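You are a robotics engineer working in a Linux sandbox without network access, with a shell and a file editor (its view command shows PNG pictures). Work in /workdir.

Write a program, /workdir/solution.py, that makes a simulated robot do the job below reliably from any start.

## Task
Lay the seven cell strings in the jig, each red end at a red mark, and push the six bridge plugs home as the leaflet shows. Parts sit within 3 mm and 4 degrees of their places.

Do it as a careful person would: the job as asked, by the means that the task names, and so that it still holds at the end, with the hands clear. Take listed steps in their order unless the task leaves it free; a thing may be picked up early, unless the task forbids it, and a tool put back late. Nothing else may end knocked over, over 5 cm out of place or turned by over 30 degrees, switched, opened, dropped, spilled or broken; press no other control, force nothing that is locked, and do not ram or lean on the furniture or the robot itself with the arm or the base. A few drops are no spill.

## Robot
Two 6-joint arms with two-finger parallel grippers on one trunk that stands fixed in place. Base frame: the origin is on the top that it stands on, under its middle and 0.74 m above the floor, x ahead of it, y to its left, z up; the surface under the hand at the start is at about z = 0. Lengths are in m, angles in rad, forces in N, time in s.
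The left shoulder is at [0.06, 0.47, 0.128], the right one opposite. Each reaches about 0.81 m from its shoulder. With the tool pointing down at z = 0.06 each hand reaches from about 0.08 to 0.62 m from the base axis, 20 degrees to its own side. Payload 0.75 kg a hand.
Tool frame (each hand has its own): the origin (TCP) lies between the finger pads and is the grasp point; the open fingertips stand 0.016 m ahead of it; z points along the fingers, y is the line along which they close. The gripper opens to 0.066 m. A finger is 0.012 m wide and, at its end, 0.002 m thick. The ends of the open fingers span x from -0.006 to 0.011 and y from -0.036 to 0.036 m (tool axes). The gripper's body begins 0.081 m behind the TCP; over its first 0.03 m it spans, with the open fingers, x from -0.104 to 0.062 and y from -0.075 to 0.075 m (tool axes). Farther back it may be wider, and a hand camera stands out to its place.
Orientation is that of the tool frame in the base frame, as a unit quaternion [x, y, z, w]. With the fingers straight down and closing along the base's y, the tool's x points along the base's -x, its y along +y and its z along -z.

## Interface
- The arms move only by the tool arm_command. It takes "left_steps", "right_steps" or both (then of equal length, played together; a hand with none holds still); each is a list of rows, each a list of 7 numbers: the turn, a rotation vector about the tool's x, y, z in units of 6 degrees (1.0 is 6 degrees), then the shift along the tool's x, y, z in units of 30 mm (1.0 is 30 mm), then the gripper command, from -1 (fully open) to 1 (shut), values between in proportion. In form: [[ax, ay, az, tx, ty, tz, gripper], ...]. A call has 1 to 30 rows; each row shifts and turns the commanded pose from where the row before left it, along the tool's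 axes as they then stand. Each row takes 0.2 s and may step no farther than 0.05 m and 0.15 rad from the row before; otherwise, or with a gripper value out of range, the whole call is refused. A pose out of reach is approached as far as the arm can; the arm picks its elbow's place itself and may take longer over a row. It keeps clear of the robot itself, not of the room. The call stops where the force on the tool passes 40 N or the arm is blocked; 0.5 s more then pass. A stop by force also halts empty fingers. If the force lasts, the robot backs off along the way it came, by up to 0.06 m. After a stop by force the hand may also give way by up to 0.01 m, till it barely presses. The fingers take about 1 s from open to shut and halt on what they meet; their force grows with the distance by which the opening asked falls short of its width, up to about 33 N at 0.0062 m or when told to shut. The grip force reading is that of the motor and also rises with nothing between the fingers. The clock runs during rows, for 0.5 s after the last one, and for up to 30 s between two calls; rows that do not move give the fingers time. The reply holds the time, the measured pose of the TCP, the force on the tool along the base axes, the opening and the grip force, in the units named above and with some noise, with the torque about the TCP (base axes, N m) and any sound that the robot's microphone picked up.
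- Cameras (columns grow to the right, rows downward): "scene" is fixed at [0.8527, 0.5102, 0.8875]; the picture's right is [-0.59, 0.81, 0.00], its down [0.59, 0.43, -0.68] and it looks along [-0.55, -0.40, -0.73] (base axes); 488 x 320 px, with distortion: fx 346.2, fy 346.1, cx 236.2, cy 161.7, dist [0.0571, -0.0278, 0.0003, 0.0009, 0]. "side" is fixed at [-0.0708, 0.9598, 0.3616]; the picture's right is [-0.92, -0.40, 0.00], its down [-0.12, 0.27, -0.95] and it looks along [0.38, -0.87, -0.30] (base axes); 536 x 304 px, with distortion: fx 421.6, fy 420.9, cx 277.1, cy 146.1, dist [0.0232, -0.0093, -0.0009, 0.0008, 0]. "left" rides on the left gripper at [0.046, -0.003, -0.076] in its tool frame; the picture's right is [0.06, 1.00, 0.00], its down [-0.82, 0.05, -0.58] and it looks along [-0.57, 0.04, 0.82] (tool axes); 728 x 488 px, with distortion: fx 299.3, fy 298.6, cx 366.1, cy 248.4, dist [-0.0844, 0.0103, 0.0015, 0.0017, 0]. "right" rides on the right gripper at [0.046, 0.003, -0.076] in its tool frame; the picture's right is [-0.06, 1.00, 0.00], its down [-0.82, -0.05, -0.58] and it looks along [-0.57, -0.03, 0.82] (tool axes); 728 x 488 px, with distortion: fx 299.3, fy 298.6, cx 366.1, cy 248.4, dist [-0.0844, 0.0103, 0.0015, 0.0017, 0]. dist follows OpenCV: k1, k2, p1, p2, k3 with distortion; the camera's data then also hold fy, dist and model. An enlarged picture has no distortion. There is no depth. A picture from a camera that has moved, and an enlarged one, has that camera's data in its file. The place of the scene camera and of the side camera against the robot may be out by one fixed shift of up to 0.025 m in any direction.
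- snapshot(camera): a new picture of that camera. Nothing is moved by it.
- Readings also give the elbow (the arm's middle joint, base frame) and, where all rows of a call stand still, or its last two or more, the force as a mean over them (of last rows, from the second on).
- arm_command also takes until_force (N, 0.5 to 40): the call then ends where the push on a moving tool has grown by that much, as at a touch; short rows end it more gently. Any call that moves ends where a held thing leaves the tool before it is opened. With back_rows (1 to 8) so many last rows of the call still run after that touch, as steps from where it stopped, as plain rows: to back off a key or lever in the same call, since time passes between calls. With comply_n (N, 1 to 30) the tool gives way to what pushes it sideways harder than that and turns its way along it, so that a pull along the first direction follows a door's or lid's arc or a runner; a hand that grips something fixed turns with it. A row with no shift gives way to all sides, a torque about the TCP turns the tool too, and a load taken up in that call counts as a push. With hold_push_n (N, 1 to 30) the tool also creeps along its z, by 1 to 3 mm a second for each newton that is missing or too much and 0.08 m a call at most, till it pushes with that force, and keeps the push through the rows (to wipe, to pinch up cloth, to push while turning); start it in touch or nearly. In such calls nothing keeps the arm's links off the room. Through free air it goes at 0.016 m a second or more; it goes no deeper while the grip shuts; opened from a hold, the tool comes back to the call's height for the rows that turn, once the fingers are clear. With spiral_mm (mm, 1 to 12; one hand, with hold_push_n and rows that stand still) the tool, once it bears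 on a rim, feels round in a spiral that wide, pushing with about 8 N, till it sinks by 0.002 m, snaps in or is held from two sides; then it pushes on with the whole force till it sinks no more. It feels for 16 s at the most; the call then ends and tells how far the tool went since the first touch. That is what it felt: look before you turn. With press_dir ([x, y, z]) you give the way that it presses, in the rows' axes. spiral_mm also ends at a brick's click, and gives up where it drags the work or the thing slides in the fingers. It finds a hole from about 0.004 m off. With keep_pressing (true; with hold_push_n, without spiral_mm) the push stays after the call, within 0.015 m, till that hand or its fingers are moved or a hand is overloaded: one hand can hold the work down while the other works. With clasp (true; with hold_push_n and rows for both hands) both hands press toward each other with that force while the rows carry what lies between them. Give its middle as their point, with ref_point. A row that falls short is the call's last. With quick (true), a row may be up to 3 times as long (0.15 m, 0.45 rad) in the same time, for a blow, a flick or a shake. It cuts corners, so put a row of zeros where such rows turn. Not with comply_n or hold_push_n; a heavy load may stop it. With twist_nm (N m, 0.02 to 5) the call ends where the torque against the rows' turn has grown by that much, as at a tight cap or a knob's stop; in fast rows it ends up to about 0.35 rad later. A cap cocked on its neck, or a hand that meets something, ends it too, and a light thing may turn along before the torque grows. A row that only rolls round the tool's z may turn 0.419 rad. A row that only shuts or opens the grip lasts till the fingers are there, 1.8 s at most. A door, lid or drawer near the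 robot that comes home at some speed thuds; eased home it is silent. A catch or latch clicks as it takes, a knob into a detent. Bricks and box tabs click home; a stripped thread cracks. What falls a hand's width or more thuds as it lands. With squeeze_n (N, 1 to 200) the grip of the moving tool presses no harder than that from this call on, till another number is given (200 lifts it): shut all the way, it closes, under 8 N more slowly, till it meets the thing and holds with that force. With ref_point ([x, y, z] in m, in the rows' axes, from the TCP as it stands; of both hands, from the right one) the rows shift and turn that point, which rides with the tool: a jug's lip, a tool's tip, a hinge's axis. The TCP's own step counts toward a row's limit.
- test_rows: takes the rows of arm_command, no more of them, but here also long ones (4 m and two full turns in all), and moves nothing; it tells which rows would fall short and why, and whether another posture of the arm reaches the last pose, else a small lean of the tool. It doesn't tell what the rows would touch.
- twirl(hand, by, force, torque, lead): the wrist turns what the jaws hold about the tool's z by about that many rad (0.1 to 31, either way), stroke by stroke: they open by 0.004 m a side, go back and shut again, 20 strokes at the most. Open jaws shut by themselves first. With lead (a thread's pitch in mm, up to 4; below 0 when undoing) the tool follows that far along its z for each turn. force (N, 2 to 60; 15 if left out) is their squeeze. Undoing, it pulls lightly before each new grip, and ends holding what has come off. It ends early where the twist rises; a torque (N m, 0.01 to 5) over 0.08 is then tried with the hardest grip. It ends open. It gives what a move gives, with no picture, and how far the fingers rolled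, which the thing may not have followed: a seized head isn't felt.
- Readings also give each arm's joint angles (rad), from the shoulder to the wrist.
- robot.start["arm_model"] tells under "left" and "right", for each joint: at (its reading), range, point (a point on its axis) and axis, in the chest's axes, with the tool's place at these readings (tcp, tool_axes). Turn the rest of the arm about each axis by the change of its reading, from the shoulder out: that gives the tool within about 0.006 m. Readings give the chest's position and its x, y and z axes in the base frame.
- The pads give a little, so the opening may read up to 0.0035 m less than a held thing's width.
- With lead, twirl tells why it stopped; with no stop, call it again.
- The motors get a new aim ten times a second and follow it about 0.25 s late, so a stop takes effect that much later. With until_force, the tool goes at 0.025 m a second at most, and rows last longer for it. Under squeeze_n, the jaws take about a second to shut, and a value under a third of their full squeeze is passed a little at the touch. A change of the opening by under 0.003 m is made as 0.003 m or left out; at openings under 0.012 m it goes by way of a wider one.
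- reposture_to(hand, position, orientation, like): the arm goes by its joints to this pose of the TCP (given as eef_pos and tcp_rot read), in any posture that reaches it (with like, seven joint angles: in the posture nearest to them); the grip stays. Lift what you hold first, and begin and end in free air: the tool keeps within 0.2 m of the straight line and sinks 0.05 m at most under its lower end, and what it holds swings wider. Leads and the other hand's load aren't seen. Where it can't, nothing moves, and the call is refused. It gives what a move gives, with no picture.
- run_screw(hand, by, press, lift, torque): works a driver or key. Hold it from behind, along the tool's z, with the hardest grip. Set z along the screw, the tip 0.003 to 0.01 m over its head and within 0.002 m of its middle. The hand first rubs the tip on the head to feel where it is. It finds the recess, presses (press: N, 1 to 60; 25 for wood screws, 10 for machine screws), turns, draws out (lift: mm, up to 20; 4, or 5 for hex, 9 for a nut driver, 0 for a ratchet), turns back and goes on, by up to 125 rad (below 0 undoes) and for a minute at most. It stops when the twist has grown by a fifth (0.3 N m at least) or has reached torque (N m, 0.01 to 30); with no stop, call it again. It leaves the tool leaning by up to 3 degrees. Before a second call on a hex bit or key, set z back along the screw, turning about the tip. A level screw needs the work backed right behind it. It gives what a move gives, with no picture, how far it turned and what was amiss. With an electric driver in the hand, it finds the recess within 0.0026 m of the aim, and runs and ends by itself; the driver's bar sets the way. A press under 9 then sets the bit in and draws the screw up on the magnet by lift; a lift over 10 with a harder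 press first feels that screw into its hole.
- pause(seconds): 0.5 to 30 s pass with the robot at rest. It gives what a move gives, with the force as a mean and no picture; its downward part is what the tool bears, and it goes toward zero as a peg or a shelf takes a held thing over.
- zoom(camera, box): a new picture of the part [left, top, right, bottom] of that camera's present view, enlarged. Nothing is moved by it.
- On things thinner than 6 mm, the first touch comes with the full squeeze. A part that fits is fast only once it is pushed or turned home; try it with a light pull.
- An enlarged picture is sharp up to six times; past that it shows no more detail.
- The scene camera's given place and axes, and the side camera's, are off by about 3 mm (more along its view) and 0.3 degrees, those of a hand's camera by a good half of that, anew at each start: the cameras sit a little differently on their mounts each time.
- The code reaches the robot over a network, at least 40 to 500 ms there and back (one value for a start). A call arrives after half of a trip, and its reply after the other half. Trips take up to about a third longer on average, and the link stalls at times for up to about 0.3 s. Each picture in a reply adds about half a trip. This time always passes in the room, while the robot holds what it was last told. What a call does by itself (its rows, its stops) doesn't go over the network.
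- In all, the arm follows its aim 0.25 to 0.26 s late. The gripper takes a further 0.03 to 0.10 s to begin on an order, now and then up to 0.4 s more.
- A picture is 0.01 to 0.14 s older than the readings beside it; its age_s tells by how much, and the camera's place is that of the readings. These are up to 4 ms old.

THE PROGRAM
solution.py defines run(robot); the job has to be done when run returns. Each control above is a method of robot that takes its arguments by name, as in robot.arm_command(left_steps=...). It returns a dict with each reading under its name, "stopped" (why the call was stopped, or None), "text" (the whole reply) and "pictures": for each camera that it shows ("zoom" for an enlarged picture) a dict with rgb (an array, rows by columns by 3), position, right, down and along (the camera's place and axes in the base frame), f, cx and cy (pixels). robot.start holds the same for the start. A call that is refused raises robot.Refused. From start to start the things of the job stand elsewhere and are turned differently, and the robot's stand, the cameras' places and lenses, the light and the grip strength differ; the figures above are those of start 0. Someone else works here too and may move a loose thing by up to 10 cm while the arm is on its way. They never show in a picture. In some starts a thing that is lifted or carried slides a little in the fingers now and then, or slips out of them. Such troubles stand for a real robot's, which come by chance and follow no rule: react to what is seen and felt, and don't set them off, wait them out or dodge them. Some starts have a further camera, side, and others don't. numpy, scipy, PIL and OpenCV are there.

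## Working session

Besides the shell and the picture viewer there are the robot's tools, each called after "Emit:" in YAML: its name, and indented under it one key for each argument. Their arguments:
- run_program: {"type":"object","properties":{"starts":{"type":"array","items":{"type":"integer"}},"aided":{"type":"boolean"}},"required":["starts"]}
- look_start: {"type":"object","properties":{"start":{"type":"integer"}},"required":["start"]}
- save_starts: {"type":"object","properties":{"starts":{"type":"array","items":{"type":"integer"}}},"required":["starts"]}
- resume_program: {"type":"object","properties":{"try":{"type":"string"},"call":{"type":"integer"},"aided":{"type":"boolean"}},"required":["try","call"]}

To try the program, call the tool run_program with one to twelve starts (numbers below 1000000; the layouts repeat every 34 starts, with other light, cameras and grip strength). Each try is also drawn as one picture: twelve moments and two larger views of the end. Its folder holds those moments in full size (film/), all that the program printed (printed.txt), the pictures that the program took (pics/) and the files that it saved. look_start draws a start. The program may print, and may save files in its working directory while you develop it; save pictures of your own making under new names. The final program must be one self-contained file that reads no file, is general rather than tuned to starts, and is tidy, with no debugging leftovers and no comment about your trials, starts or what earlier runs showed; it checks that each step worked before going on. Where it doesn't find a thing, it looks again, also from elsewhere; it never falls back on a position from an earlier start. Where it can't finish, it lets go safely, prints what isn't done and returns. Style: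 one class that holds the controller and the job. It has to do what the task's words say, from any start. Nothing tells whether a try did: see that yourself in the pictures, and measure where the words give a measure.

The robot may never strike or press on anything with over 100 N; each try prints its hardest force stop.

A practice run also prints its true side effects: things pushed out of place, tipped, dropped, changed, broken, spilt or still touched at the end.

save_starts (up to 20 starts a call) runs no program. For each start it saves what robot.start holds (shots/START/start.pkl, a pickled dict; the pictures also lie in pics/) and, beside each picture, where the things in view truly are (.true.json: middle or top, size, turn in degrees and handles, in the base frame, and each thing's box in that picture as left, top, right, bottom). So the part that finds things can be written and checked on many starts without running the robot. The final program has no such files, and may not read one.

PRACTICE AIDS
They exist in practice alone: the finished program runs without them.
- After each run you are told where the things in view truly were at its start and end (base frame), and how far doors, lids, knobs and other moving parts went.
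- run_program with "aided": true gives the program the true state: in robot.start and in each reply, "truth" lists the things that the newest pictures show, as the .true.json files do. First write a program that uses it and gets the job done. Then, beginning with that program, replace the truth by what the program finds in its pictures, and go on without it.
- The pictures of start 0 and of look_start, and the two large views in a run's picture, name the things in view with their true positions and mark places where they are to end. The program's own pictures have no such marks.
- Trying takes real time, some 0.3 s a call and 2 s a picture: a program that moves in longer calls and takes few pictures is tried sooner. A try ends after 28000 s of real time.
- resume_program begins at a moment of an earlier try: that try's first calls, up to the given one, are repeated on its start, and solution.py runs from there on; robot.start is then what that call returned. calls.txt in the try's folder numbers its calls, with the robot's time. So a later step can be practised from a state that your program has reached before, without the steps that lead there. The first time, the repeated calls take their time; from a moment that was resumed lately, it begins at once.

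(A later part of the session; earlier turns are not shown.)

View /workdir/v/m.png

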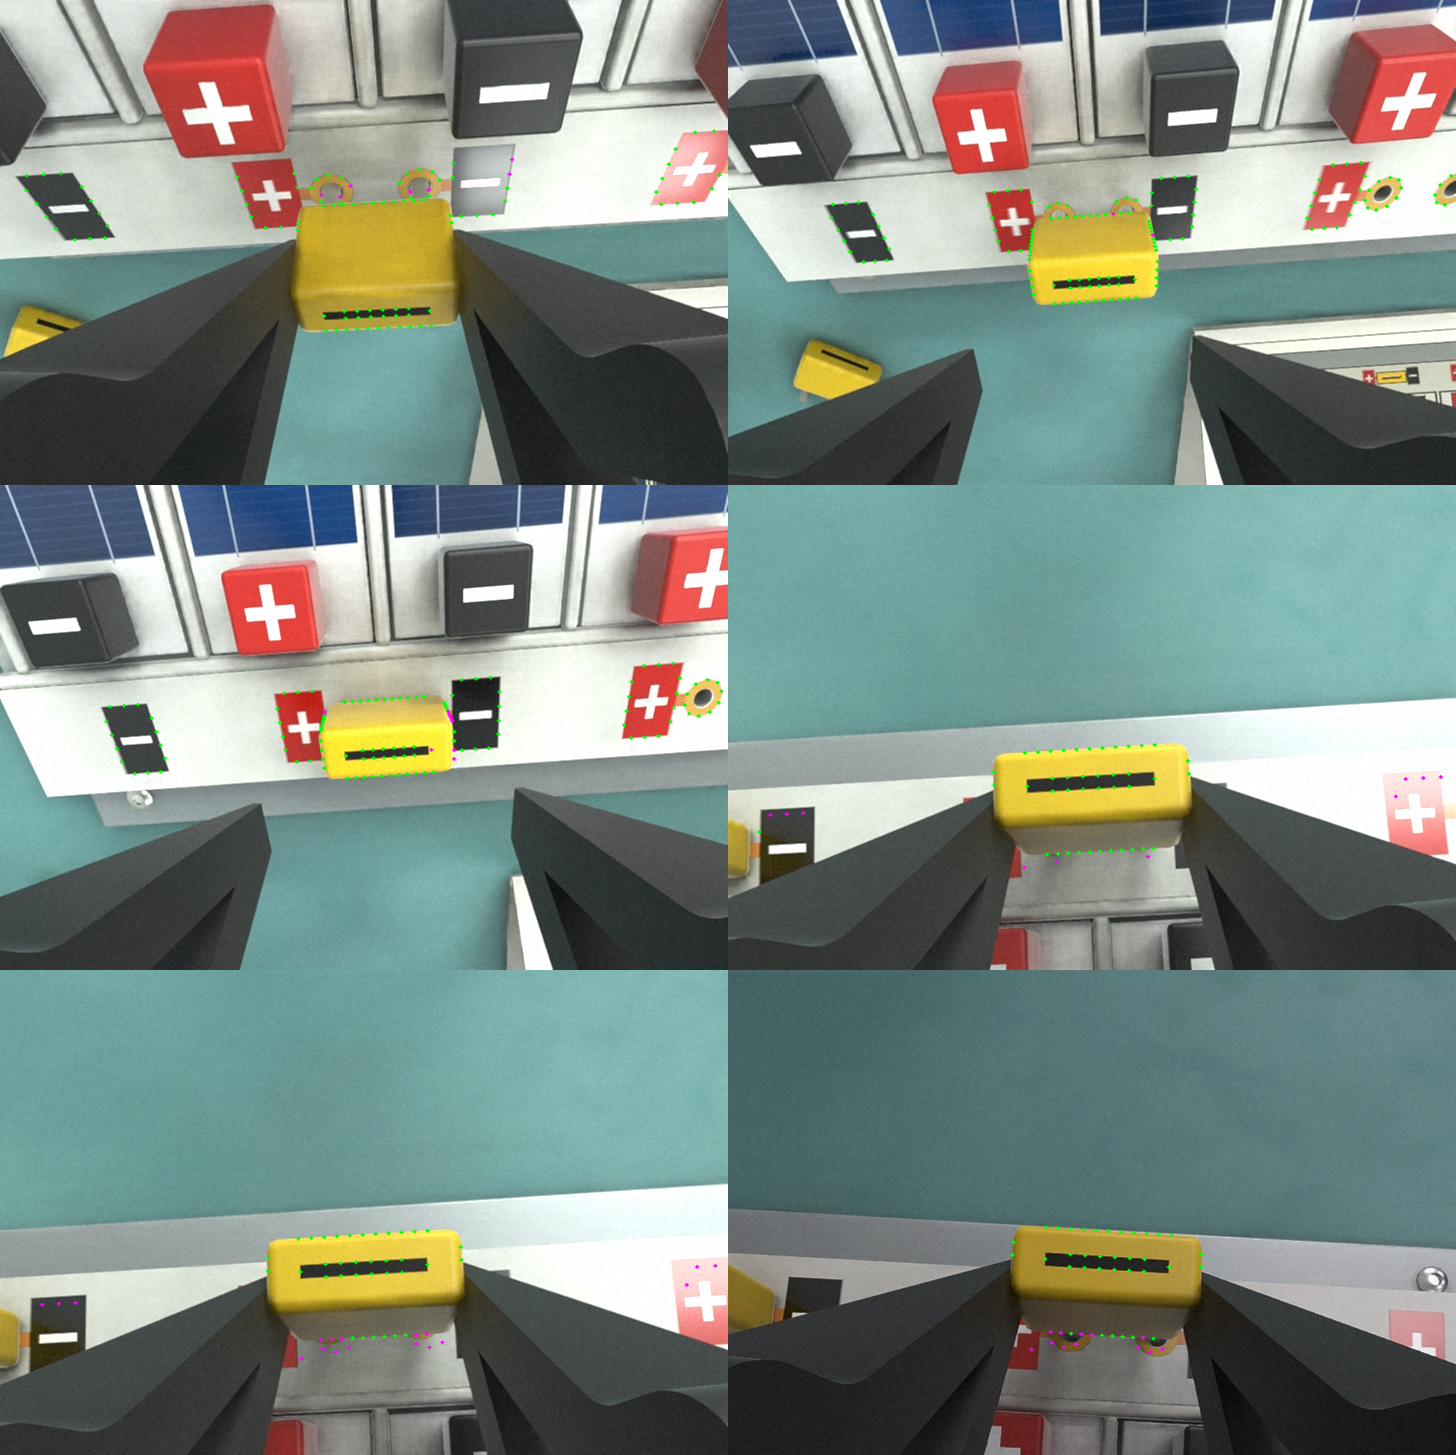

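```bash
cd /workdir && grep -v "measure -> [01]" runs/028_start8/trace.txt | sed 's/play_rows -> //; s/sight_pins -> //' | grep -v " f [0-9]* tip.*\] $" | grep -v "lower ->\|lay ->\|  add" | cut -c1-170 | sed -n '1,190p'
```

```text
  60.9   survey ('leaflet', 'holder', 'string', 'plug')
 138.0  prepare -> (True, {'jig': 1, 'string': 7, 'plug': 6, 'holder': 1, 'leaflet': 1})
 138.0  fill == the string of lane 1
 138.0   pick right [ 319.8 -356.5    0. ] > [ 358.5 -186.7   18.1] lean -0 cost 0.17 the string of lane 1
 158.5   pick -> True w 0.0171
 158.5   put right [ 321.1 -356.7   36.3] > [ 358.5 -186.7   18.1] lean 0 cost 0.21 the string of lane 1
 186.0    sits -> True [ 0.4  0.6 -0.6 -0.2  0.1 -0. ]
 186.0  fill == the string of lane 3
 186.0   pick right [ 345.  -275.3    0. ] > [359.2 -96.7  18.1] lean -0 cost 0.17 the string of lane 3
 196.2   pick -> True w 0.0171
 196.2   put right [ 344.6 -275.    34.8] > [359.2 -96.7  18.1] lean -0 cost 0.28 the string of lane 3
 212.5    sits -> True [-0.3  0.2 -0.6 -0.2  0.1  0.3]
 212.5  fill == the string of lane 5
 212.5   pick left [349.7 329.1   0. ] > [359.9  -6.8  18.1] lean -0 cost 0.17 the string of lane 5
 229.8   pick -> True w 0.0171
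 229.8   put left [351.5 329.4  37.2] > [359.9  -6.8  18.1] lean -0 cost 0.18 the string of lane 5
 252.1    sits -> True [ 0.1  0.2 -0.6 -0.   0.1 -0.1]
 252.1  fill == the string of lane 7
 252.1   pick left [358.1 237.4   0. ] > [360.6  83.2  18.1] lean -0 cost 0.17 the string of lane 7
 274.3   pick -> True w 0.0171
 274.3   put left [360.4 239.4  35.6] > [360.6  83.2  18.1] lean -1 cost 1.18 the string of lane 7
 296.3    sits -> True [-0.9  0.6 -0.9  0.   0.2  0.1]
 296.3  fill == the string of lane 2
 296.3   pick right [ 312.6 -529.6    0. ] > [ 358.9 -141.7   18.1] lean 0 cost 0.17 the string of lane 2
 316.1   pick -> True w 0.0171
 316.1   put right [ 313.4 -527.3   33.9] > [ 358.9 -141.7   18.1] lean 0 cost 0.36 the string of lane 2
 341.0    sits -> True [ 0.6  0.6 -0.6 -0.  -0.1  0. ]
 341.0  fill == the string of lane 4
 341.0   pick left [365.1 165.1   0. ] > [359.6 -51.7  18.1] lean 0 cost 0.26 the string of lane 4
 363.1   pick -> True w 0.0171
 363.1   put left [367.7 167.9  36.1] > [359.6 -51.7  18.1] lean 0 cost 0.44 the string of lane 4
 380.3    sits -> True [ 0.2 -0.3 -0.5  0.  -0.1  0.1]
 380.3  fill == the string of lane 6
 380.3   pick left [276.7 436.9   0. ] > [360.3  38.2  18.1] lean -0 cost 0.27 the string of lane 6
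 396.6   pick -> True w 0.0171
 396.6   put left [274.3 439.4  35.7] > [360.3  38.2  18.1] lean -0 cost 0.41 the string of lane 6
 430.6    sits -> False [-3.   0.4  2.1  0.1  1.7 -0.1]
 430.6   pick left [357.3  38.6  20.2] > [360.3  38.2  18.1] lean 0 cost 0.22 the string of lane 6
 447.4    settle -> True off [ 0.8 -1.7  1.7]
 456.0   pick -> True w 0.0171
 456.0   put left [356.1  39.   54.3] > [360.3  38.2  18.1] lean 0 cost 0.18 the string of lane 6
 475.3    sits -> False [ 2.4 -7.5  4.9 -0.1  0.1 -0.1]
 475.3   pick left [362.6  30.8  23.1] > [360.3  38.2  18.1] lean 0 cost 0.34 the string of lane 6
 485.4    settle -> True off [ 1.8  0.7 -0.3]
 491.1   pick -> True w 0.0171
 491.1   put left [361.7  32.2  56.8] > [360.3  38.2  18.1] lean 0 cost 0.96 the string of lane 6
 511.4    sits -> True [ 0.7  0.4 -0.5 -0.2 -0.1  0. ]
 511.4  fill == bridge plug 1
 511.4   pick right [ 475.8 -367.8   22. ] > [ 463.  -120.1   32.1] lean 20 cost 0.00 bridge plug 1
 527.8   pick -> True w 0.0291
 527.8   put right [ 475.2 -369.8   57.8] > [ 463.  -120.1   32.1] lean 20 cost 0.00 bridge plug 1
 531.0    insert 
 531.0     [-1.6  0.6 15.8] rot [-0.4  0.1  0.2] F [-7.4 -8.  -0.5]
 536.4     [ 0.4 -0.7  1.3] rot [-0.2  0.6 -0.1] F [ 7.8  8.1 -1.8]
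 538.7     [ 0.1  0.5 -5.3] rot [0.4 0.1 0.6] F [2.5 3.3 7.8]
 538.7    insert -> True
 544.0    sits -> False [-2.7  0.9 14.   0.9 -6.8  0.4]
 544.0   push_home 
 553.4    press right lean 0.9
 560.8    f 15 tip [  2.2  -1.5 -12.8] rot [-0.3  0.2 -0.4] F [ 6.8  5.8 15. ] heard: snap
 565.2    sits -> False [-1.  -0.7  2.8 -2.4 -0.6 -0.9]
 565.2   push_home 
 573.9    press right lean 0.2
 592.0    sits -> False [-0.7 -0.5  1.7 -1.7  0.1 -0.7]
 592.0   push_home 
 605.4    press right lean 0.1
 623.5    sits -> False [ 0.7 -0.3  1.3 -0.9 -0.6  0.5]
 623.5   push_home 
 638.5    press right lean 0.5
 656.6    sits -> False [-0.9 -0.6  2.5 -2.3 -0.1 -0.8]
 656.6   push_home 
 677.4    press right lean 0.2
 695.3    sits -> False [ 0.7 -0.1  1.5 -0.1 -0.7  0.1]
 695.3   push_home 
 716.0    press right lean 11.9
 733.9    sits -> False [-1.2  0.5  2.9  0.9 -0.8  0.2]
 733.9   push_home 
 741.8    press right lean 12.1
 755.3    f 27 tip [ 1.1  1.2 -2.8] rot [-1.4 -2.2  1.3] F [2.9 2.4 4.5] stops so far: 1, the hardest at 40 N stopped in row 4 (right
 760.1    sits -> False [-0.6  0.5  2.3 -0.3  0.5  0. ]
 760.1   push_home 
 773.3    settle -> True off [ 0.7 -0.   2.5]
 774.8    press right lean 0.4
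 776.2    f 3 tip [-0.5 -1.3 -4.8] rot [-0.4  0.2 -0.1] F [8.  6.5 8.7] stops so far: 1, the hardest at 40 N
 777.7    f 6 tip [-0.4 -1.2 -5.1] rot [-0.3  0.1 -0.1] F [ 4.2  3.8 14.2] stops so far: 1, the hardest at 40 N
 779.2    f 9 tip [-0.7 -1.2 -5.2] rot [-0.2  0.1 -0.1] F [ 4.5  4.2 17. ] stops so far: 1, the hardest at 40 N
 780.7    f 12 tip [-0.7 -1.2 -5.2] rot [-0.2  0.1 -0.1] F [-5.4 -4.3 15.6] stops so far: 1, the hardest at 40 N
 782.2    f 15 tip [-0.4 -0.9 -4.6] rot [ 0.  -0.2 -0.1] F [ 3.8  4.6 20.8] stops so far: 1, the hardest at 40 N
 783.6    f 18 tip [-0.7 -1.1 -4.6] rot [-0.2  0.1 -0.1] F [-7.4 -5.3 19.7] stops so far: 1, the hardest at 40 N
 785.1    f 21 tip [-0.7 -1.2 -5.2] rot [-0.2  0.1 -0.1] F [ 6.1  5.4 27.4] stops so far: 1, the hardest at 40 N
 786.6    f 24 tip [-0.3 -1.1 -5. ] rot [-0.1 -0.1 -0.1] F [ 5.8  5.1 31.1] stops so far: 1, the hardest at 40 N
 788.1    f 27 tip [-0.6 -1.4 -5.1] rot [-0.2 -0.1 -0.1] F [-6.7 -4.8 29. ] stops so far: 1, the hardest at 40 N
 792.6    sits -> False [-1.  -0.5  2.9 -2.  -0.2 -0.7]
 792.6   push_home 
 812.3    press right lean 0.2
 813.8    f 3 tip [0.3 0.3 0. ] rot [ 0.1 -0.1  0. ] F [-6.1 -6.6  6. ] stops so far: 1, the hardest at 40 N
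 815.3    f 6 tip [0.3 0.3 0. ] rot [ 0.1 -0.1  0. ] F [-5.  -6.6 10.5] stops so far: 1, the hardest at 40 N
 816.7    f 9 tip [0.9 0.2 0.5] rot [-0.1 -0.1  0. ] F [-4.7 -6.3 14. ] stops so far: 1, the hardest at 40 N
 818.2    f 12 tip [ 0.5 -0.1 -0.1] rot [-0.2  0.   0. ] F [-3.2 -3.5 15.9] stops so far: 1, the hardest at 40 N
 819.7    f 15 tip [1.  0.3 0.1] rot [-0.  -0.2  0. ] F [-2. -4. 18.] stops so far: 1, the hardest at 40 N
 821.2    f 18 tip [1.  0.3 0.1] rot [-0.  -0.2  0. ] F [ 2.1  0.9 23.9] stops so far: 1, the hardest at 40 N
 822.7    f 21 tip [1.  0.3 0.1] rot [-0.  -0.2 -0.1] F [ 4.3  2.2 27.1] stops so far: 1, the hardest at 40 N
 824.2    f 24 tip [ 0.6 -0.1 -0.5] rot [-0.1 -0.1 -0.1] F [ 6.8  3.8 30.7] stops so far: 1, the hardest at 40 N
 825.6    f 27 tip [ 0.6 -0.1 -0.5] rot [-0.1 -0.1 -0.1] F [ 1.6  0.6 31.7] stops so far: 1, the hardest at 40 N
 830.2    sits -> False [ 0.7  0.   1.6 -0.1 -0.6  0.1]
 830.2   push_home 
 848.3    press right lean 12.1
 849.8    f 3 tip [-0.3  0.2 -0.6] rot [-0.  -0.   0.1] F [3.5 0.4 6.9] stops so far: 1, the hardest at 40 N
 851.3    f 6 tip [-0.5  0.3 -0.6] rot [0.  0.  0.1] F [-2.9 -4.3  8. ] stops so far: 1, the hardest at 40 N
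 852.8    f 9 tip [-1.1 -0.1 -1.9] rot [ 0.2  0.5 -0.2] F [-3.1 -3.6 11.5] stops so far: 1, the hardest at 40 N
 854.2    f 12 tip [-1.4  0.2 -2. ] rot [ 0.3  0.6 -0.2] F [ 1.  -1.1 16.5] stops so far: 1, the hardest at 40 N
 855.7    f 15 tip [-0.7  0.2 -0.9] rot [ 0.5  0.5 -0.4] F [ 7.3  3.8 21.7] stops so far: 1, the hardest at 40 N
 857.2    f 18 tip [-1.7  0.1 -1.2] rot [ 0.8  1.1 -0.6] F [-3.  -5.6 19.8] stops so far: 1, the hardest at 40 N
 858.6    f 21 tip [-2.1  0.5 -1.3] rot [ 1.   1.2 -0.7] F [ 1.  -3.2 24.8] stops so far: 1, the hardest at 40 N
 860.1    f 24 tip [-1.9  0.2 -1.4] rot [ 1.3  1.5 -1.1] F [ 5.7  1.8 28.7] stops so far: 1, the hardest at 40 N
 861.6    f 27 tip [-1.5 -0.1 -1.5] rot [ 1.4  1.6 -1. ] F [11.3  6.1 35.4] stops so far: 1, the hardest at 40 N
 866.1    sits -> False [-1.2  0.5  2.9  1.1 -1.   0.3]
 866.1   push_home 
 879.7    settle -> True off [0.7 1.4 3.7]
 881.4    press right lean 11.0
 882.9    f 3 tip [ 1.1 -1.6 -6.9] rot [-0.6 -0.  -0. ] F [-7.3 -7.3  0.7] stops so far: 1, the hardest at 40 N
 884.3    f 6 tip [ 1.6 -0.6 -8.5] rot [-0.4 -0.6 -0.1] F [ 8.6  5.6 12.9] stops so far: 1, the hardest at 40 N
 885.8    f 9 tip [ 1.7 -1.1 -9.1] rot [-0.5 -0.7 -0.1] F [ 6.7  6.  16. ] stops so far: 1, the hardest at 40 N
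 887.3    f 12 tip [ 1.9 -0.8 -9.3] rot [-0.7 -1.   0.1] F [-3.5 -2.  17.2] stops so far: 1, the hardest at 40 N
 888.9    f 15 tip [ 2.2 -0.8 -9.5] rot [-1.2 -1.4  0.4] F [-11.2  -7.1  17.1] stops so far: 1, the hardest at 40 N
 890.3    f 18 tip [ 2.3 -0.7 -8.5] rot [-1.4 -1.7  0.4] F [-10.9  -7.   20.9] stops so far: 1, the hardest at 40 N
 891.8    f 21 tip [ 2.4 -1.1 -9.6] rot [-1.6 -1.7  0.4] F [-6.1 -3.8 25.2] stops so far: 1, the hardest at 40 N
 893.3    f 24 tip [ 2.6 -0.8 -9.4] rot [-1.7 -2.1  0.6] F [-3.5  0.1 29.5] stops so far: 1, the hardest at 40 N
 894.8    f 27 tip [ 2.7 -0.8 -9.4] rot [-2.  -2.3  0.8] F [ 0.7  2.6 32.3] stops so far: 1, the hardest at 40 N
 899.6    sits -> False [-0.6  0.7  2.9 -0.1  0.5 -0.1]
 899.6   push_home 
 914.3    press right lean 0.3
 915.8    f 3 tip [ 1.  -0.5 -0. ] rot [ 0.1 -0.1 -0.1] F [-9.  -6.1  3.6] stops so far: 1, the hardest at 40 N
 917.2    f 6 tip [ 0.4  0.  -0.6] rot [ 0.2  0.1 -0. ] F [ 4.2  4.6 11.3] stops so far: 1, the hardest at 40 N
 918.7    f 9 tip [ 0.4  0.  -0.4] rot [ 0.3 -0.  -0. ] F [-2.3 -1.6 11.6] stops so far: 1, the hardest at 40 N
 920.2    f 12 tip [ 0.3 -0.6 -1.2] rot [ 0.1  0.1 -0. ] F [-5.5 -2.8 14.1] stops so far: 1, the hardest at 40 N
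 921.7    f 15 tip [ 0.7 -0.2 -0.5] rot [ 0.1  0.1 -0. ] F [-6.1 -4.6 18.4] stops so far: 1, the hardest at 40 N
 923.2    f 18 tip [ 0.7 -0.3 -0.4] rot [ 0.2 -0.1 -0. ] F [-7.5 -4.  19.8] stops so far: 1, the hardest at 40 N
 924.7    f 21 tip [ 0.5 -0.4 -0.4] rot [ 0.2 -0.1 -0. ] F [-6.6 -4.9 21.9] stops so far: 1, the hardest at 40 N
 926.1    f 24 tip [ 0.7 -0.3 -0.4] rot [ 0.2 -0.1 -0. ] F [-3.1 -0.9 26. ] stops so far: 1, the hardest at 40 N
 927.6    f 27 tip [ 0.2  0.2 -0.4] rot [ 0.1 -0.2  0.1] F [-7.7 -5.8 25.5] stops so far: 1, the hardest at 40 N
 932.2    sits -> False [-0.8  0.2  2.3 -0.1 -0.1 -0.1]
 932.2   push_home 
 947.5    press right lean 11.7
 949.0    f 3 tip [ 0.3 -0.8 -3.3] rot [-0.2 -0.1  0.1] F [-1.2  0.2  5.6] stops so far: 1, the hardest at 40 N
 950.5    f 6 tip [ 0.  -1.  -4.4] rot [-0.3 -0.   0.1] F [-11.   -7.3   9.6] stops so far: 1, the hardest at 40 N
 952.0    f 9 tip [ 0.3 -0.8 -4.6] rot [-0.4 -0.3  0.2] F [ 0.8  2.8 17.2] stops so far: 1, the hardest at 40 N
 953.4    f 12 tip [ 0.8 -1.  -4.2] rot [-0.5 -0.8  0.3] F [-9.7 -6.3 16.5] stops so far: 1, the hardest at 40 N
 954.9    f 15 tip [ 1.1 -0.7 -3.7] rot [-0.5 -0.9  0.3] F [-2.2  0.3 22.3] stops so far: 1, the hardest at 40 N
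 956.5    f 18 tip [ 0.9 -0.9 -4.7] rot [-0.8 -0.9  0.4] F [-12.7  -6.8  21. ] stops so far: 1, the hardest at 40 N
 957.9    f 21 tip [ 1.  -0.7 -4.6] rot [-1.1 -1.2  0.6] F [ 4.1  5.1 30.3] stops so far: 1, the hardest at 40 N
 959.4    f 24 tip [ 1.7 -0.7 -4.5] rot [-1.  -1.4  0.6] F [ 7.5  8.5 34.3] stops so far: 1, the hardest at 40 N
 960.9    f 27 tip [ 1.5 -0.6 -4.6] rot [-1.4 -1.8  0.9] F [-2.6  2.4 35.2] stops so far: 1, the hardest at 40 N
 965.6    sits -> False [ 0.7  0.3  1.2  0.1 -0.1  0.2]
 965.6   push_home 
 980.7    press right lean 12.1
 982.1    f 3 tip [-0.9 -0.5 -1.8] rot [-0.   0.1  0. ] F [0.4 0.  5.8] stops so far: 1, the hardest at 40 N
 983.6    f 6 tip [-1.2 -0.  -1.9] rot [ 0.1  0.4 -0.2] F [ 1.4  0.  12.9] stops so far: 1, the hardest at 40 N
 985.1    f 9 tip [-1.6 -0.3 -2.3] rot [ 0.2  0.4 -0.3] F [ 2.3 -0.7 13.9] stops so far: 1, the hardest at 40 N
 986.6    f 12 tip [-1.4 -0.4 -2.6] rot [ 0.6  0.7 -0.5] F [-0.2 -2.9 16.2] stops so far: 1, the hardest at 40 N
 988.1    f 15 tip [-2.2 -0.3 -2.5] rot [ 0.8  1.2 -0.7] F [ 0.  -1.5 18.8] stops so far: 1, the hardest at 40 N
 989.6    f 18 tip [-2.2 -0.3 -2.5] rot [ 0.9  1.2 -0.8] F [ 0.2 -2.7 21.4] stops so far: 1, the hardest at 40 N
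 991.1    f 21 tip [-2.8 -0.4 -3.3] rot [ 1.1  1.7 -1.2] F [-2.  -6.7 22.1] stops so far: 1, the hardest at 40 N
 992.6    f 24 tip [-3.1 -0.2 -3.4] rot [ 1.2  1.8 -1.2] F [ 6.6  0.6 29.4] stops so far: 1, the hardest at 40 N
 994.1    f 27 tip [-3.1 -0.3 -3.5] rot [ 1.4  2.  -1.4] F [ 2.8 -0.4 32.4] stops so far: 1, the hardest at 40 N
 998.6    sits -> False [ 0.6  0.9  2.3  2.7 -1.1 -0.4]
 998.6   push_home 
1013.2    press right lean 0.2
1014.7    f 3 tip [ 0.1  0.1 -0.1] rot [ 0.1 -0.1  0. ] F [-4.9 -4.6  8. ] stops so far: 1, the hardest at 40 N
1016.1    f 6 tip [-0.1 -0.  -0.1] rot [ 0.1 -0.1  0.1] F [ 1.1  0.3 12.5] stops so far: 1, the hardest at 40 N
1017.7    f 9 tip [ 0.1  0.1 -0.1] rot [ 0.1 -0.1  0.1] F [ 3.2  1.5 16.2] stops so far: 1, the hardest at 40 N
1019.1    f 12 tip [ 0.1  0.1 -0.1] rot [ 0.1 -0.1  0.1] F [ 1.5  0.9 18.2] stops so far: 1, the hardest at 40 N
1020.6    f 15 tip [ 0.   0.6 -0.5] rot [0.1 0.1 0. ] F [-5.4 -4.6 17.6] stops so far: 1, the hardest at 40 N
1022.1    f 18 tip [ 0.8 -0.1 -0.6] rot [ 0.2 -0.1 -0.1] F [ 5.7  3.7 25.4] stops so far: 1, the hardest at 40 N
1023.6    f 21 tip [ 0.5 -0.4 -0.1] rot [ 0.2 -0.1 -0.1] F [-2.3 -2.4 24.4] stops so far: 1, the hardest at 40 N
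1025.1    f 24 tip [ 0.6 -0.3 -0.4] rot [ 0.2 -0.1 -0.1] F [-2.1 -3.8 27.6] stops so far: 1, the hardest at 40 N
1026.5    f 27 tip [ 0.6 -0.3 -0.4] rot [ 0.2 -0.1 -0.1] F [ 1.1  0.  32.1] stops so far: 1, the hardest at 40 N
1031.1    sits -> False [ 0.7  0.1  1.8  0.  -0.7  0.1]
1031.1   push_home 
1051.9    press right lean 12.2
1053.4    f 3 tip [-0.5 -0.9 -1.5] rot [-0.1  0.4 -0.1] F [4.5 5.4 7.9] stops so far: 1, the hardest at 40 N
1054.9    f 6 tip [-0.5 -1.  -1.6] rot [ 0.1  0.5 -0.1] F [-4.1 -3.5  7.4] stops so far: 1, the hardest at 40 N
1056.4    f 9 tip [-0.9 -0.3 -1.5] rot [ 0.4  0.8 -0.1] F [-2.  -1.7 13.7] stops so far: 1, the hardest at 40 N
1057.8    f 12 tip [-0.9 -0.3 -1.5] rot [ 0.4  0.8 -0.1] F [ 1.2 -0.8 15.2] stops so far: 1, the hardest at 40 N
1059.3    f 15 tip [-1.2 -0.1 -1.6] rot [ 0.7  1.  -0.3] F [-0.9 -3.9 17.5] stops so far: 1, the hardest at 40 N
1060.8    f 18 tip [-0.3 -0.7 -0.8] rot [ 0.8  0.9 -0.5] F [-1.9 -3.9 20.1] stops so far: 1, the hardest at 40 N
1062.3    f 21 tip [-1.  -0.6 -0.9] rot [ 0.8  1.1 -0.6] F [ 3.6 -0.6 25. ] stops so far: 1, the hardest at 40 N
1063.8    f 24 tip [-1.8 -0.6 -2. ] rot [ 1.1  1.7 -0.8] F [-1.2 -2.6 24.6] stops so far: 1, the hardest at 40 N
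1065.3    f 27 tip [-1.6 -1.1 -2.1] rot [ 1.4  2.  -1.1] F [-1.2 -4.3 29.3] stops so far: 1, the hardest at 40 N
1069.8    sits -> False [-1.2  0.6  2.9  1.1 -0.9  0.2]
```

```bash
cd /workdir && awk '$1>378 && $1<512' runs/028_start8/trace.txt | cut -c1-170; grep -v "measure -> [01]" runs/028_start8/trace.txt | sed 's/play_rows -> //; s/sight_pins -> //; s/stops so far[^N]*N//' | awk '$1>1200' | grep -v " f [0-9]* tip.*\] *$" | cut -c1-150 | head -130
```

```text
 380.3     measure -> 0.98 150 [-1.4 -1.5 -2.7  0.   1.5 -0.3]
 380.3    sits -> True [ 0.2 -0.3 -0.5  0.  -0.1  0.1]
 380.3  fill == the string of lane 6
 380.3   pick left [276.7 436.9   0. ] > [360.3  38.2  18.1] lean -0 cost 0.27 the string of lane 6
 386.9    measure -> 0.98 156 [ 1.1 -0.   1.3  0.1 -0.1  0. ]
 396.6   pick -> True w 0.0171
 396.6   put left [274.3 439.4  35.7] > [360.3  38.2  18.1] lean -0 cost 0.41 the string of lane 6
 412.1    measure -> 0.94 98 [-1.8  1.  -0.5  0.3  0.  -0.1]
 423.5     lower -> [-0.9 -0.2  0.3 -0.2 -0.1  0.1]
 425.0    lay -> [-2.6  0.3  2.3  0.1  1.3 -0.2]
 430.6    sits -> False [-3.   0.4  2.1  0.1  1.7 -0.1]
 430.6   pick left [357.3  38.6  20.2] > [360.3  38.2  18.1] lean 0 cost 0.22 the string of lane 6
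 447.4    settle -> True off [ 0.8 -1.7  1.7]
 456.0    measure -> 0.97 98 [ 0.2 -0.5  1.8  0.1  0.2  0.9]
 456.0   pick -> True w 0.0171
 456.0   put left [356.1  39.   54.3] > [360.3  38.2  18.1] lean 0 cost 0.18 the string of lane 6
 468.8     lower -> [ 2.  -5.2  5.6 -0.8 -0.5 -0. ]
 470.3    lay -> [ 2.4 -6.2  9.1 -1.  -2.1  0.1]
 475.3     measure -> 0.97 155 [-0.6 -1.5 -4.6  0.9  2.3 -0.3]
 475.3    sits -> False [ 2.4 -7.5  4.9 -0.1  0.1 -0.1]
 475.3   pick left [362.6  30.8  23.1] > [360.3  38.2  18.1] lean 0 cost 0.34 the string of lane 6
 485.4    settle -> True off [ 1.8  0.7 -0.3]
 491.1    measure -> 0.92 95 [ 0.8  1.1  0.6 -0.3 -0.  -0.1]
 491.1   pick -> True w 0.0171
 491.1   put left [361.7  32.2  56.8] > [360.3  38.2  18.1] lean 0 cost 0.96 the string of lane 6
 504.1     lower -> [-0.2  0.1  0.1  0.  -0.2  0.1]
 505.5    lay -> [-0.   0.3  3.   0.1 -1.4 -0. ]
 511.4     measure -> 0.99 151 [ 0.2 -0.4 -3.4 -0.3  1.3  0. ]
 511.4    sits -> True [ 0.7  0.4 -0.5 -0.2 -0.1  0. ]
 511.4  fill == bridge plug 1
 511.4   pick right [ 475.8 -367.8   22. ] > [ 463.  -120.1   32.1] lean 20 cost 0.00 bridge plug 1
1211.4    press right lean 18.1
1229.5    sits -> False [-0.4 -0.4  4.9  1.8  0.1 -0.1]
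1229.5   push_home 
1243.4    press right lean 12.0
1253.7    f 21 tip [-2.3  1.1 -5.5] rot [ 1.3  2.  -0.4] F [-5.8 -9.7 19. ] heard: snap 
1258.4    sits -> False [-1.1  0.5  2.6  1.9 -1.   0.3]
1258.4   push_home 
1279.5    press right lean 12.1
1297.6    sits -> False [ 0.7  0.8  1.6  1.9 -0.5 -0.4]
1297.6   push_home 
1314.4    press right lean 12.4
1328.1    f 27 tip [-3.6 -1.7 -4.5] rot [ 1.3  2.4 -0.8] F [-1.4 -2.3  1. ]  stopped in row 4 (right
1332.7    sits -> False [-1.   0.8  2.2  1.6 -0.8  0.5]
1332.7   push_home 
1342.1    press right lean 30.1
1355.2    f 27 tip [-0.5 -1.   0.8] rot [ 5.7  5.4 -3.9] F [1.8 2.1 1.9]  stopped in row 3 (right
1359.7    sits -> True [-0.  -0.   0.4  1.4 -0.3  0.1]
1359.7  fill == bridge plug 3
1359.7   pick right [ 415.1 -427.7    5.5] > [143.5  46.5   6. ] lean 125 cost 3.14 None
1382.1   pick -> True w 0.0291
1382.1   put right [ 414.5 -428.8   40.8] > [143.5  46.5   6. ] lean 124 cost 2.74 None
1402.9     settle -> True off [ 0.1 -2.6 -3.4]
1404.4    lower -> [-1.1  1.9 -2.   0.1  0.1  0.2]
1409.4   pick left [143.6  43.7   7.1] > [464.4  59.9  32.1] lean -42 cost 0.60 bridge plug 3
1434.4   pick -> True w 0.0291
1434.4   put left [141.8  46.2  38.5] > [464.4  59.9  32.1] lean -43 cost 0.16 bridge plug 3
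1443.3    insert 
1443.3     [-3.1 -4.  15.3] rot [ 1.5 -0.  -0.6] F [-0.3 -1.2  2.9]
1451.6     [-0.9  0.4  2.4] rot [-1.  0.  0.] F [ 5.  -7.3 -3.9]
1453.8     [ 2.1 -4.1  1.1] rot [ 1.4  0.8 -0.7] F [-0.1 -2.5 10.3]
1456.3     [ 1.8 -4.2  1.5] rot [ 2.9  1.2 -1. ] F [  5.9 -10.5   6.6]
1458.8     [-0.5  2.2  0.3] rot [-0.8  1.4  0.4] F [ 3.6 -3.4  6.7]
1461.0     [-0.3  1.8 -2.5] rot [1.  0.8 0.3] F [  6.7 -10.3  -0.4]
1463.2     [-0.   1.6 -3.1] rot [ 1.6  0.8 -0. ] F [0.2 0.5 6.7]
1465.4     [-0.2  0.8 -3.5] rot [ 1.5  0.6 -0.2] F [-4.3  8.6  5.8]
1465.4    insert -> True
1470.8    sits -> False [-0.4 -0.1 12.3 -0.3 -9.9  0. ]
1470.8   push_home 
1485.0    settle -> True off [ 0.2  1.  -1.6]
1486.7    press left lean 0.1
1494.0    f 15 tip [ 1.9  1.4 -9.7] rot [0.1 0.1 0.2] F [-3.1  4.7 13.9] heard: snap 
1499.1    sits -> True [ 0.9  1.   2.3  0.5 -0.5 -0. ]
1499.1  fill == bridge plug 4
1499.1   pick right [ 511.2 -229.7   13. ] > [ 180. -158.    6.] lean 90 cost 2.68 None
1532.0   pick -> True w 0.0291
1532.0   put right [ 514.4 -232.8   40.4] > [ 180. -158.    6.] lean 88 cost 2.18 None
1553.9    lower -> [-0.6 -0.5 -0.9 -0.3  0.2 -0.1]
1558.9   pick right [ 179.5 -157.1    6.6] > [ 254.7 -163.4   32.1] lean -42 cost 0.53 bridge plug 4
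1579.0   pick -> True w 0.0291
1579.0   put right [ 177.4 -157.8   39.8] > [ 254.7 -163.4   32.1] lean -42 cost 0.06 bridge plug 4
1587.7    insert 
1587.7     [-1.1  0.7 17. ] rot [ 1.9  0.7 -0.4] F [1.8 0.9 3. ]
1590.1     [-1. -0.  1.] rot [0.  0.2 0.1] F [-6.9 -6.2  1.4]
1592.3     [-0.8  0.2 -4.7] rot [ 0.1 -0.   0.2] F [ 2.  -0.7  7.7]
1592.3    insert -> True
1597.7    sits -> False [ 1.2  0.5 13.3  0.8  8.3 -0.1]
1597.7   push_home 
1607.4    press right lean 0.1
1614.8    f 15 tip [ -4.7  -0.8 -14.3] rot [-0.5  0.4 -0.2] F [ 0.2  3.9 17.6] heard: snap 
1619.3    sits -> True [-0.3 -0.3  0.6 -0.4  0.4 -0.1]
1619.3  fill == bridge plug 5
1619.3   pick right [ 689.4 -350.2    6. ] > [ 180. -113.    6.] lean -115 cost 3.16 None
1631.2   pick -> False w 0.046
1631.2   pick right [ 689.  -350.6    7. ] > [ 180. -113.    6.] lean 125 cost 3.17 None
1652.9    settle -> True off [ 1.1 -1.9 -0.8]
1661.6   pick -> True w 0.0291
1661.6   put right [ 688.9 -351.7   42.2] > [ 180. -113.    6.] lean 124 cost 2.20 None
1677.3    lower -> [-0.6  0.2 -0.8 -0.1  0.2  0. ]
1682.4   pick right [ 180.2 -112.2    6.6] > [255.4 -73.4  32.1] lean -42 cost 0.53 bridge plug 5
1702.2    settle -> True off [-0.4 -1.2 -1.4]
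1706.9   pick -> True w 0.0291
1706.9   put right [ 179.3 -113.    39.8] > [255.4 -73.4  32.1] lean -42 cost 0.05 bridge plug 5
1715.9    insert 
1715.9     [ 0.2 -1.5 17.8] rot [ 1.2  0.5 -0.8] F [0.3 1.2 3.4]
1724.2     [-1.  -0.1  2.4] rot [-0.3 -0.3  0.5] F [ 5.7  7.  -3.4]
1724.2     [-1.  -0.1  2.4] rot [-0.4 -0.4  0.5] F [ 5.7  7.  -3.4]
1724.2     [-1.  -0.3  2.4] rot [-0.5 -0.4  0.6] F [ 5.7  7.  -3.4]
1727.0     [-0.6  0.1 -3.7] rot [ 0.  -0.   0.3] F [0.1 0.7 5.9]
1727.0    insert -> True
1732.5    sits -> False [ 0.8  0.5 12.3  0.3  8.7 -0. ]
1732.5   push_home 
1740.8    press right lean 0.4
1746.8    f 12 tip [ -4.5  -0.8 -14.2] rot [-0.6  0.5  0.3] F [-3.4 -3.4  9. ] heard: snap 
1751.3    sits -> True [-0.3 -0.2  0.4 -0.6  0.4 -0.1]
1751.3  fill == bridge plug 6
1751.3   pick right [ 677.4 -268.1    6. ] > [ 180. -113.    6.] lean 140 cost 4.02 None
1777.5   pick -> True w 0.0291
1777.5   put right [ 676.5 -269.6   40.4] > [143.5  46.5   6. ] lean 140 cost 2.66 None
1797.1    lower -> [ 0.5 -0.9 -0.6  0.3 -0.2 -0.3]
1802.2   pick left [144.5  46.7   5.5] > [256.1  16.6  32.1] lean -42 cost 0.51 bridge plug 6
1821.6   pick -> True w 0.0291
1821.6   put left [146.6  50.   38.7] > [256.1  16.6  32.1] lean -42 cost 0.06 bridge plug 6
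1829.7    insert 
1829.7     [ 1.   1.4 15. ] rot [ 1.2  0.  -0.2] F [-3.7  4.4  2.8]
1837.9     [-0.4 -0.3  1.2] rot [-0.  0. -0.] F [-10.3  12.8   0.8]
1840.1     [-0.2 -0.1  1.2] rot [-0.6  0.5 -0.1] F [-1.8  3.5 11.7]
1842.3     [-0.3  0.3  1.1] rot [-0.1  0.4 -0.3] F [ 2.   0.1 12.4]
1844.5     [-0.5 -0.5  0.8] rot [-0.4  0.6 -0. ] F [ 7.9 -4.8 14.6]
1846.7     [-0.2 -0.8  0.9] rot [-0.8  0.6  0.1] F [ 7.6 -5.7 16.3]
1848.9     [-0.3 -1.1  0.9] rot [-1.1  0.6 -0. ] F [-6.9 12.1 12.5]
1851.2     [-0.5 -1.1  0.9] rot [-1.2  0.5  0.1] F [ 7.5 -7.4 14.8]
1860.6     [ 0.6 -1.   1.9] rot [-0.4 -0.2  0. ] F [ 1.7 -0.8 -5. ]
1868.3     [-0.6 -0.8  2.5] rot [ 0.  -0.3  0.1] F [ 11.3 -15.2  -2.9]
1871.6     [-0.5 -0.6  1. ] rot [-0.3  0.2  0. ] F [-7.8  8.   1.5]
1873.8     [-0.1 -0.6  1.1] rot [-1.5  0.6 -0.1] F [ 2.4 -2.3 11.4]
1876.0     [-0.3 -0.4  1. ] rot [-0.   0.6 -0.1] F [-3.1  6.1  9.2]
1878.2     [-0.1 -1.1  0.7] rot [-1.7  0.8  0.2] F [ 9.4 -6.8 17.3]
1880.4     [ 1.8 -0.2 -4.5] rot [0.4 0.1 0.1] F [-3.6  6.7  8.8]
1882.7     [ 1.5  0.4 -5.7] rot [-0.4 -0.6 -0.1] F [  9.8 -11.7  -0.7]
1884.7     [ 1.6  0.6 -7.3] rot [-0.5 -0.2  0.3] F [-3.   7.1  5. ]
1889.6     [-0.3  0.9  1.2] rot [ 1.4  0.1 -0.7] F [-10.6  12.1   1.1]
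1891.9     [ 1.4  0.5 -2.8] rot [-1.1  0.1  0.1] F [ 10.1 -13.6  -0.2]
1893.9     [ 1.6  1.1 -3.7] rot [0.3 0.2 0.2] F [-6.7 11.5  5.2]
1895.8     [ 1.7  0.3 -8.6] rot [-1.4  0.1  1. ] F [ 8.9 -8.4  8.9]
1898.1     [ 1.7  0.7 -8.5] rot [0.3 0.  0.2] F [-6.5 11.4  1.1]
1900.1     [ 1.6 -0.4 -8.2] rot [-1.3 -0.5  1.1] F [ 13.5 -14.1  -2.7]
1902.3     [ 1.8  0.3 -8. ] rot [ 0.  -0.4  0.6] F [-4.9 10.5  2.6]
1904.1    insert -> False
1906.2   put left [248.7  17.6  66.4] > [256.1  16.6  32.1] lean -42 cost 0.06 bridge plug 6
1915.6    insert 
1915.6     [-0.5  1.8 12.9] rot [ 0.4 -0.4  0.4] F [-0.2 -1.6  2.8]
1919.5     [-1.5  1.1  1.2] rot [-0.3 -0.   0.2] F [-0.1  9.5  1.1]
1919.5     [-1.5  1.1  1.2] rot [-0.2 -0.   0.1] F [-0.1  9.5  1.1]
1919.5     [-1.6  0.9  1.2] rot [-0.1 -0.   0.1] F [-0.1  9.5  1.1]
1922.3     [-1.1 -0.1 -0.8] rot [-0.5  0.6 -0.1] F [-1.   0.3  9.7]
1924.3     [-0.8 -0.8 -0.9] rot [ 0.5  0.7 -0.2] F [-3.2  2.3 12. ]
1926.4     [-0.5 -1.3 -0.5] rot [ 0.8  0.7 -0.7] F [-3.9  2.2 12.5]
1928.6     [-0.4 -1.4 -0.7] rot [ 0.7  0.7 -1. ] F [-3.6  5.  11.8]
1930.9     [-0.1 -3.2 -0.7] rot [ 2.7  0.6 -1.5] F [-2.8 -2.5 13.7]
1933.3     [ 0.7 -1.6 -0.5] rot [ 1.6  0.7 -0.6] F [-2.4  3.   8.8]
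```

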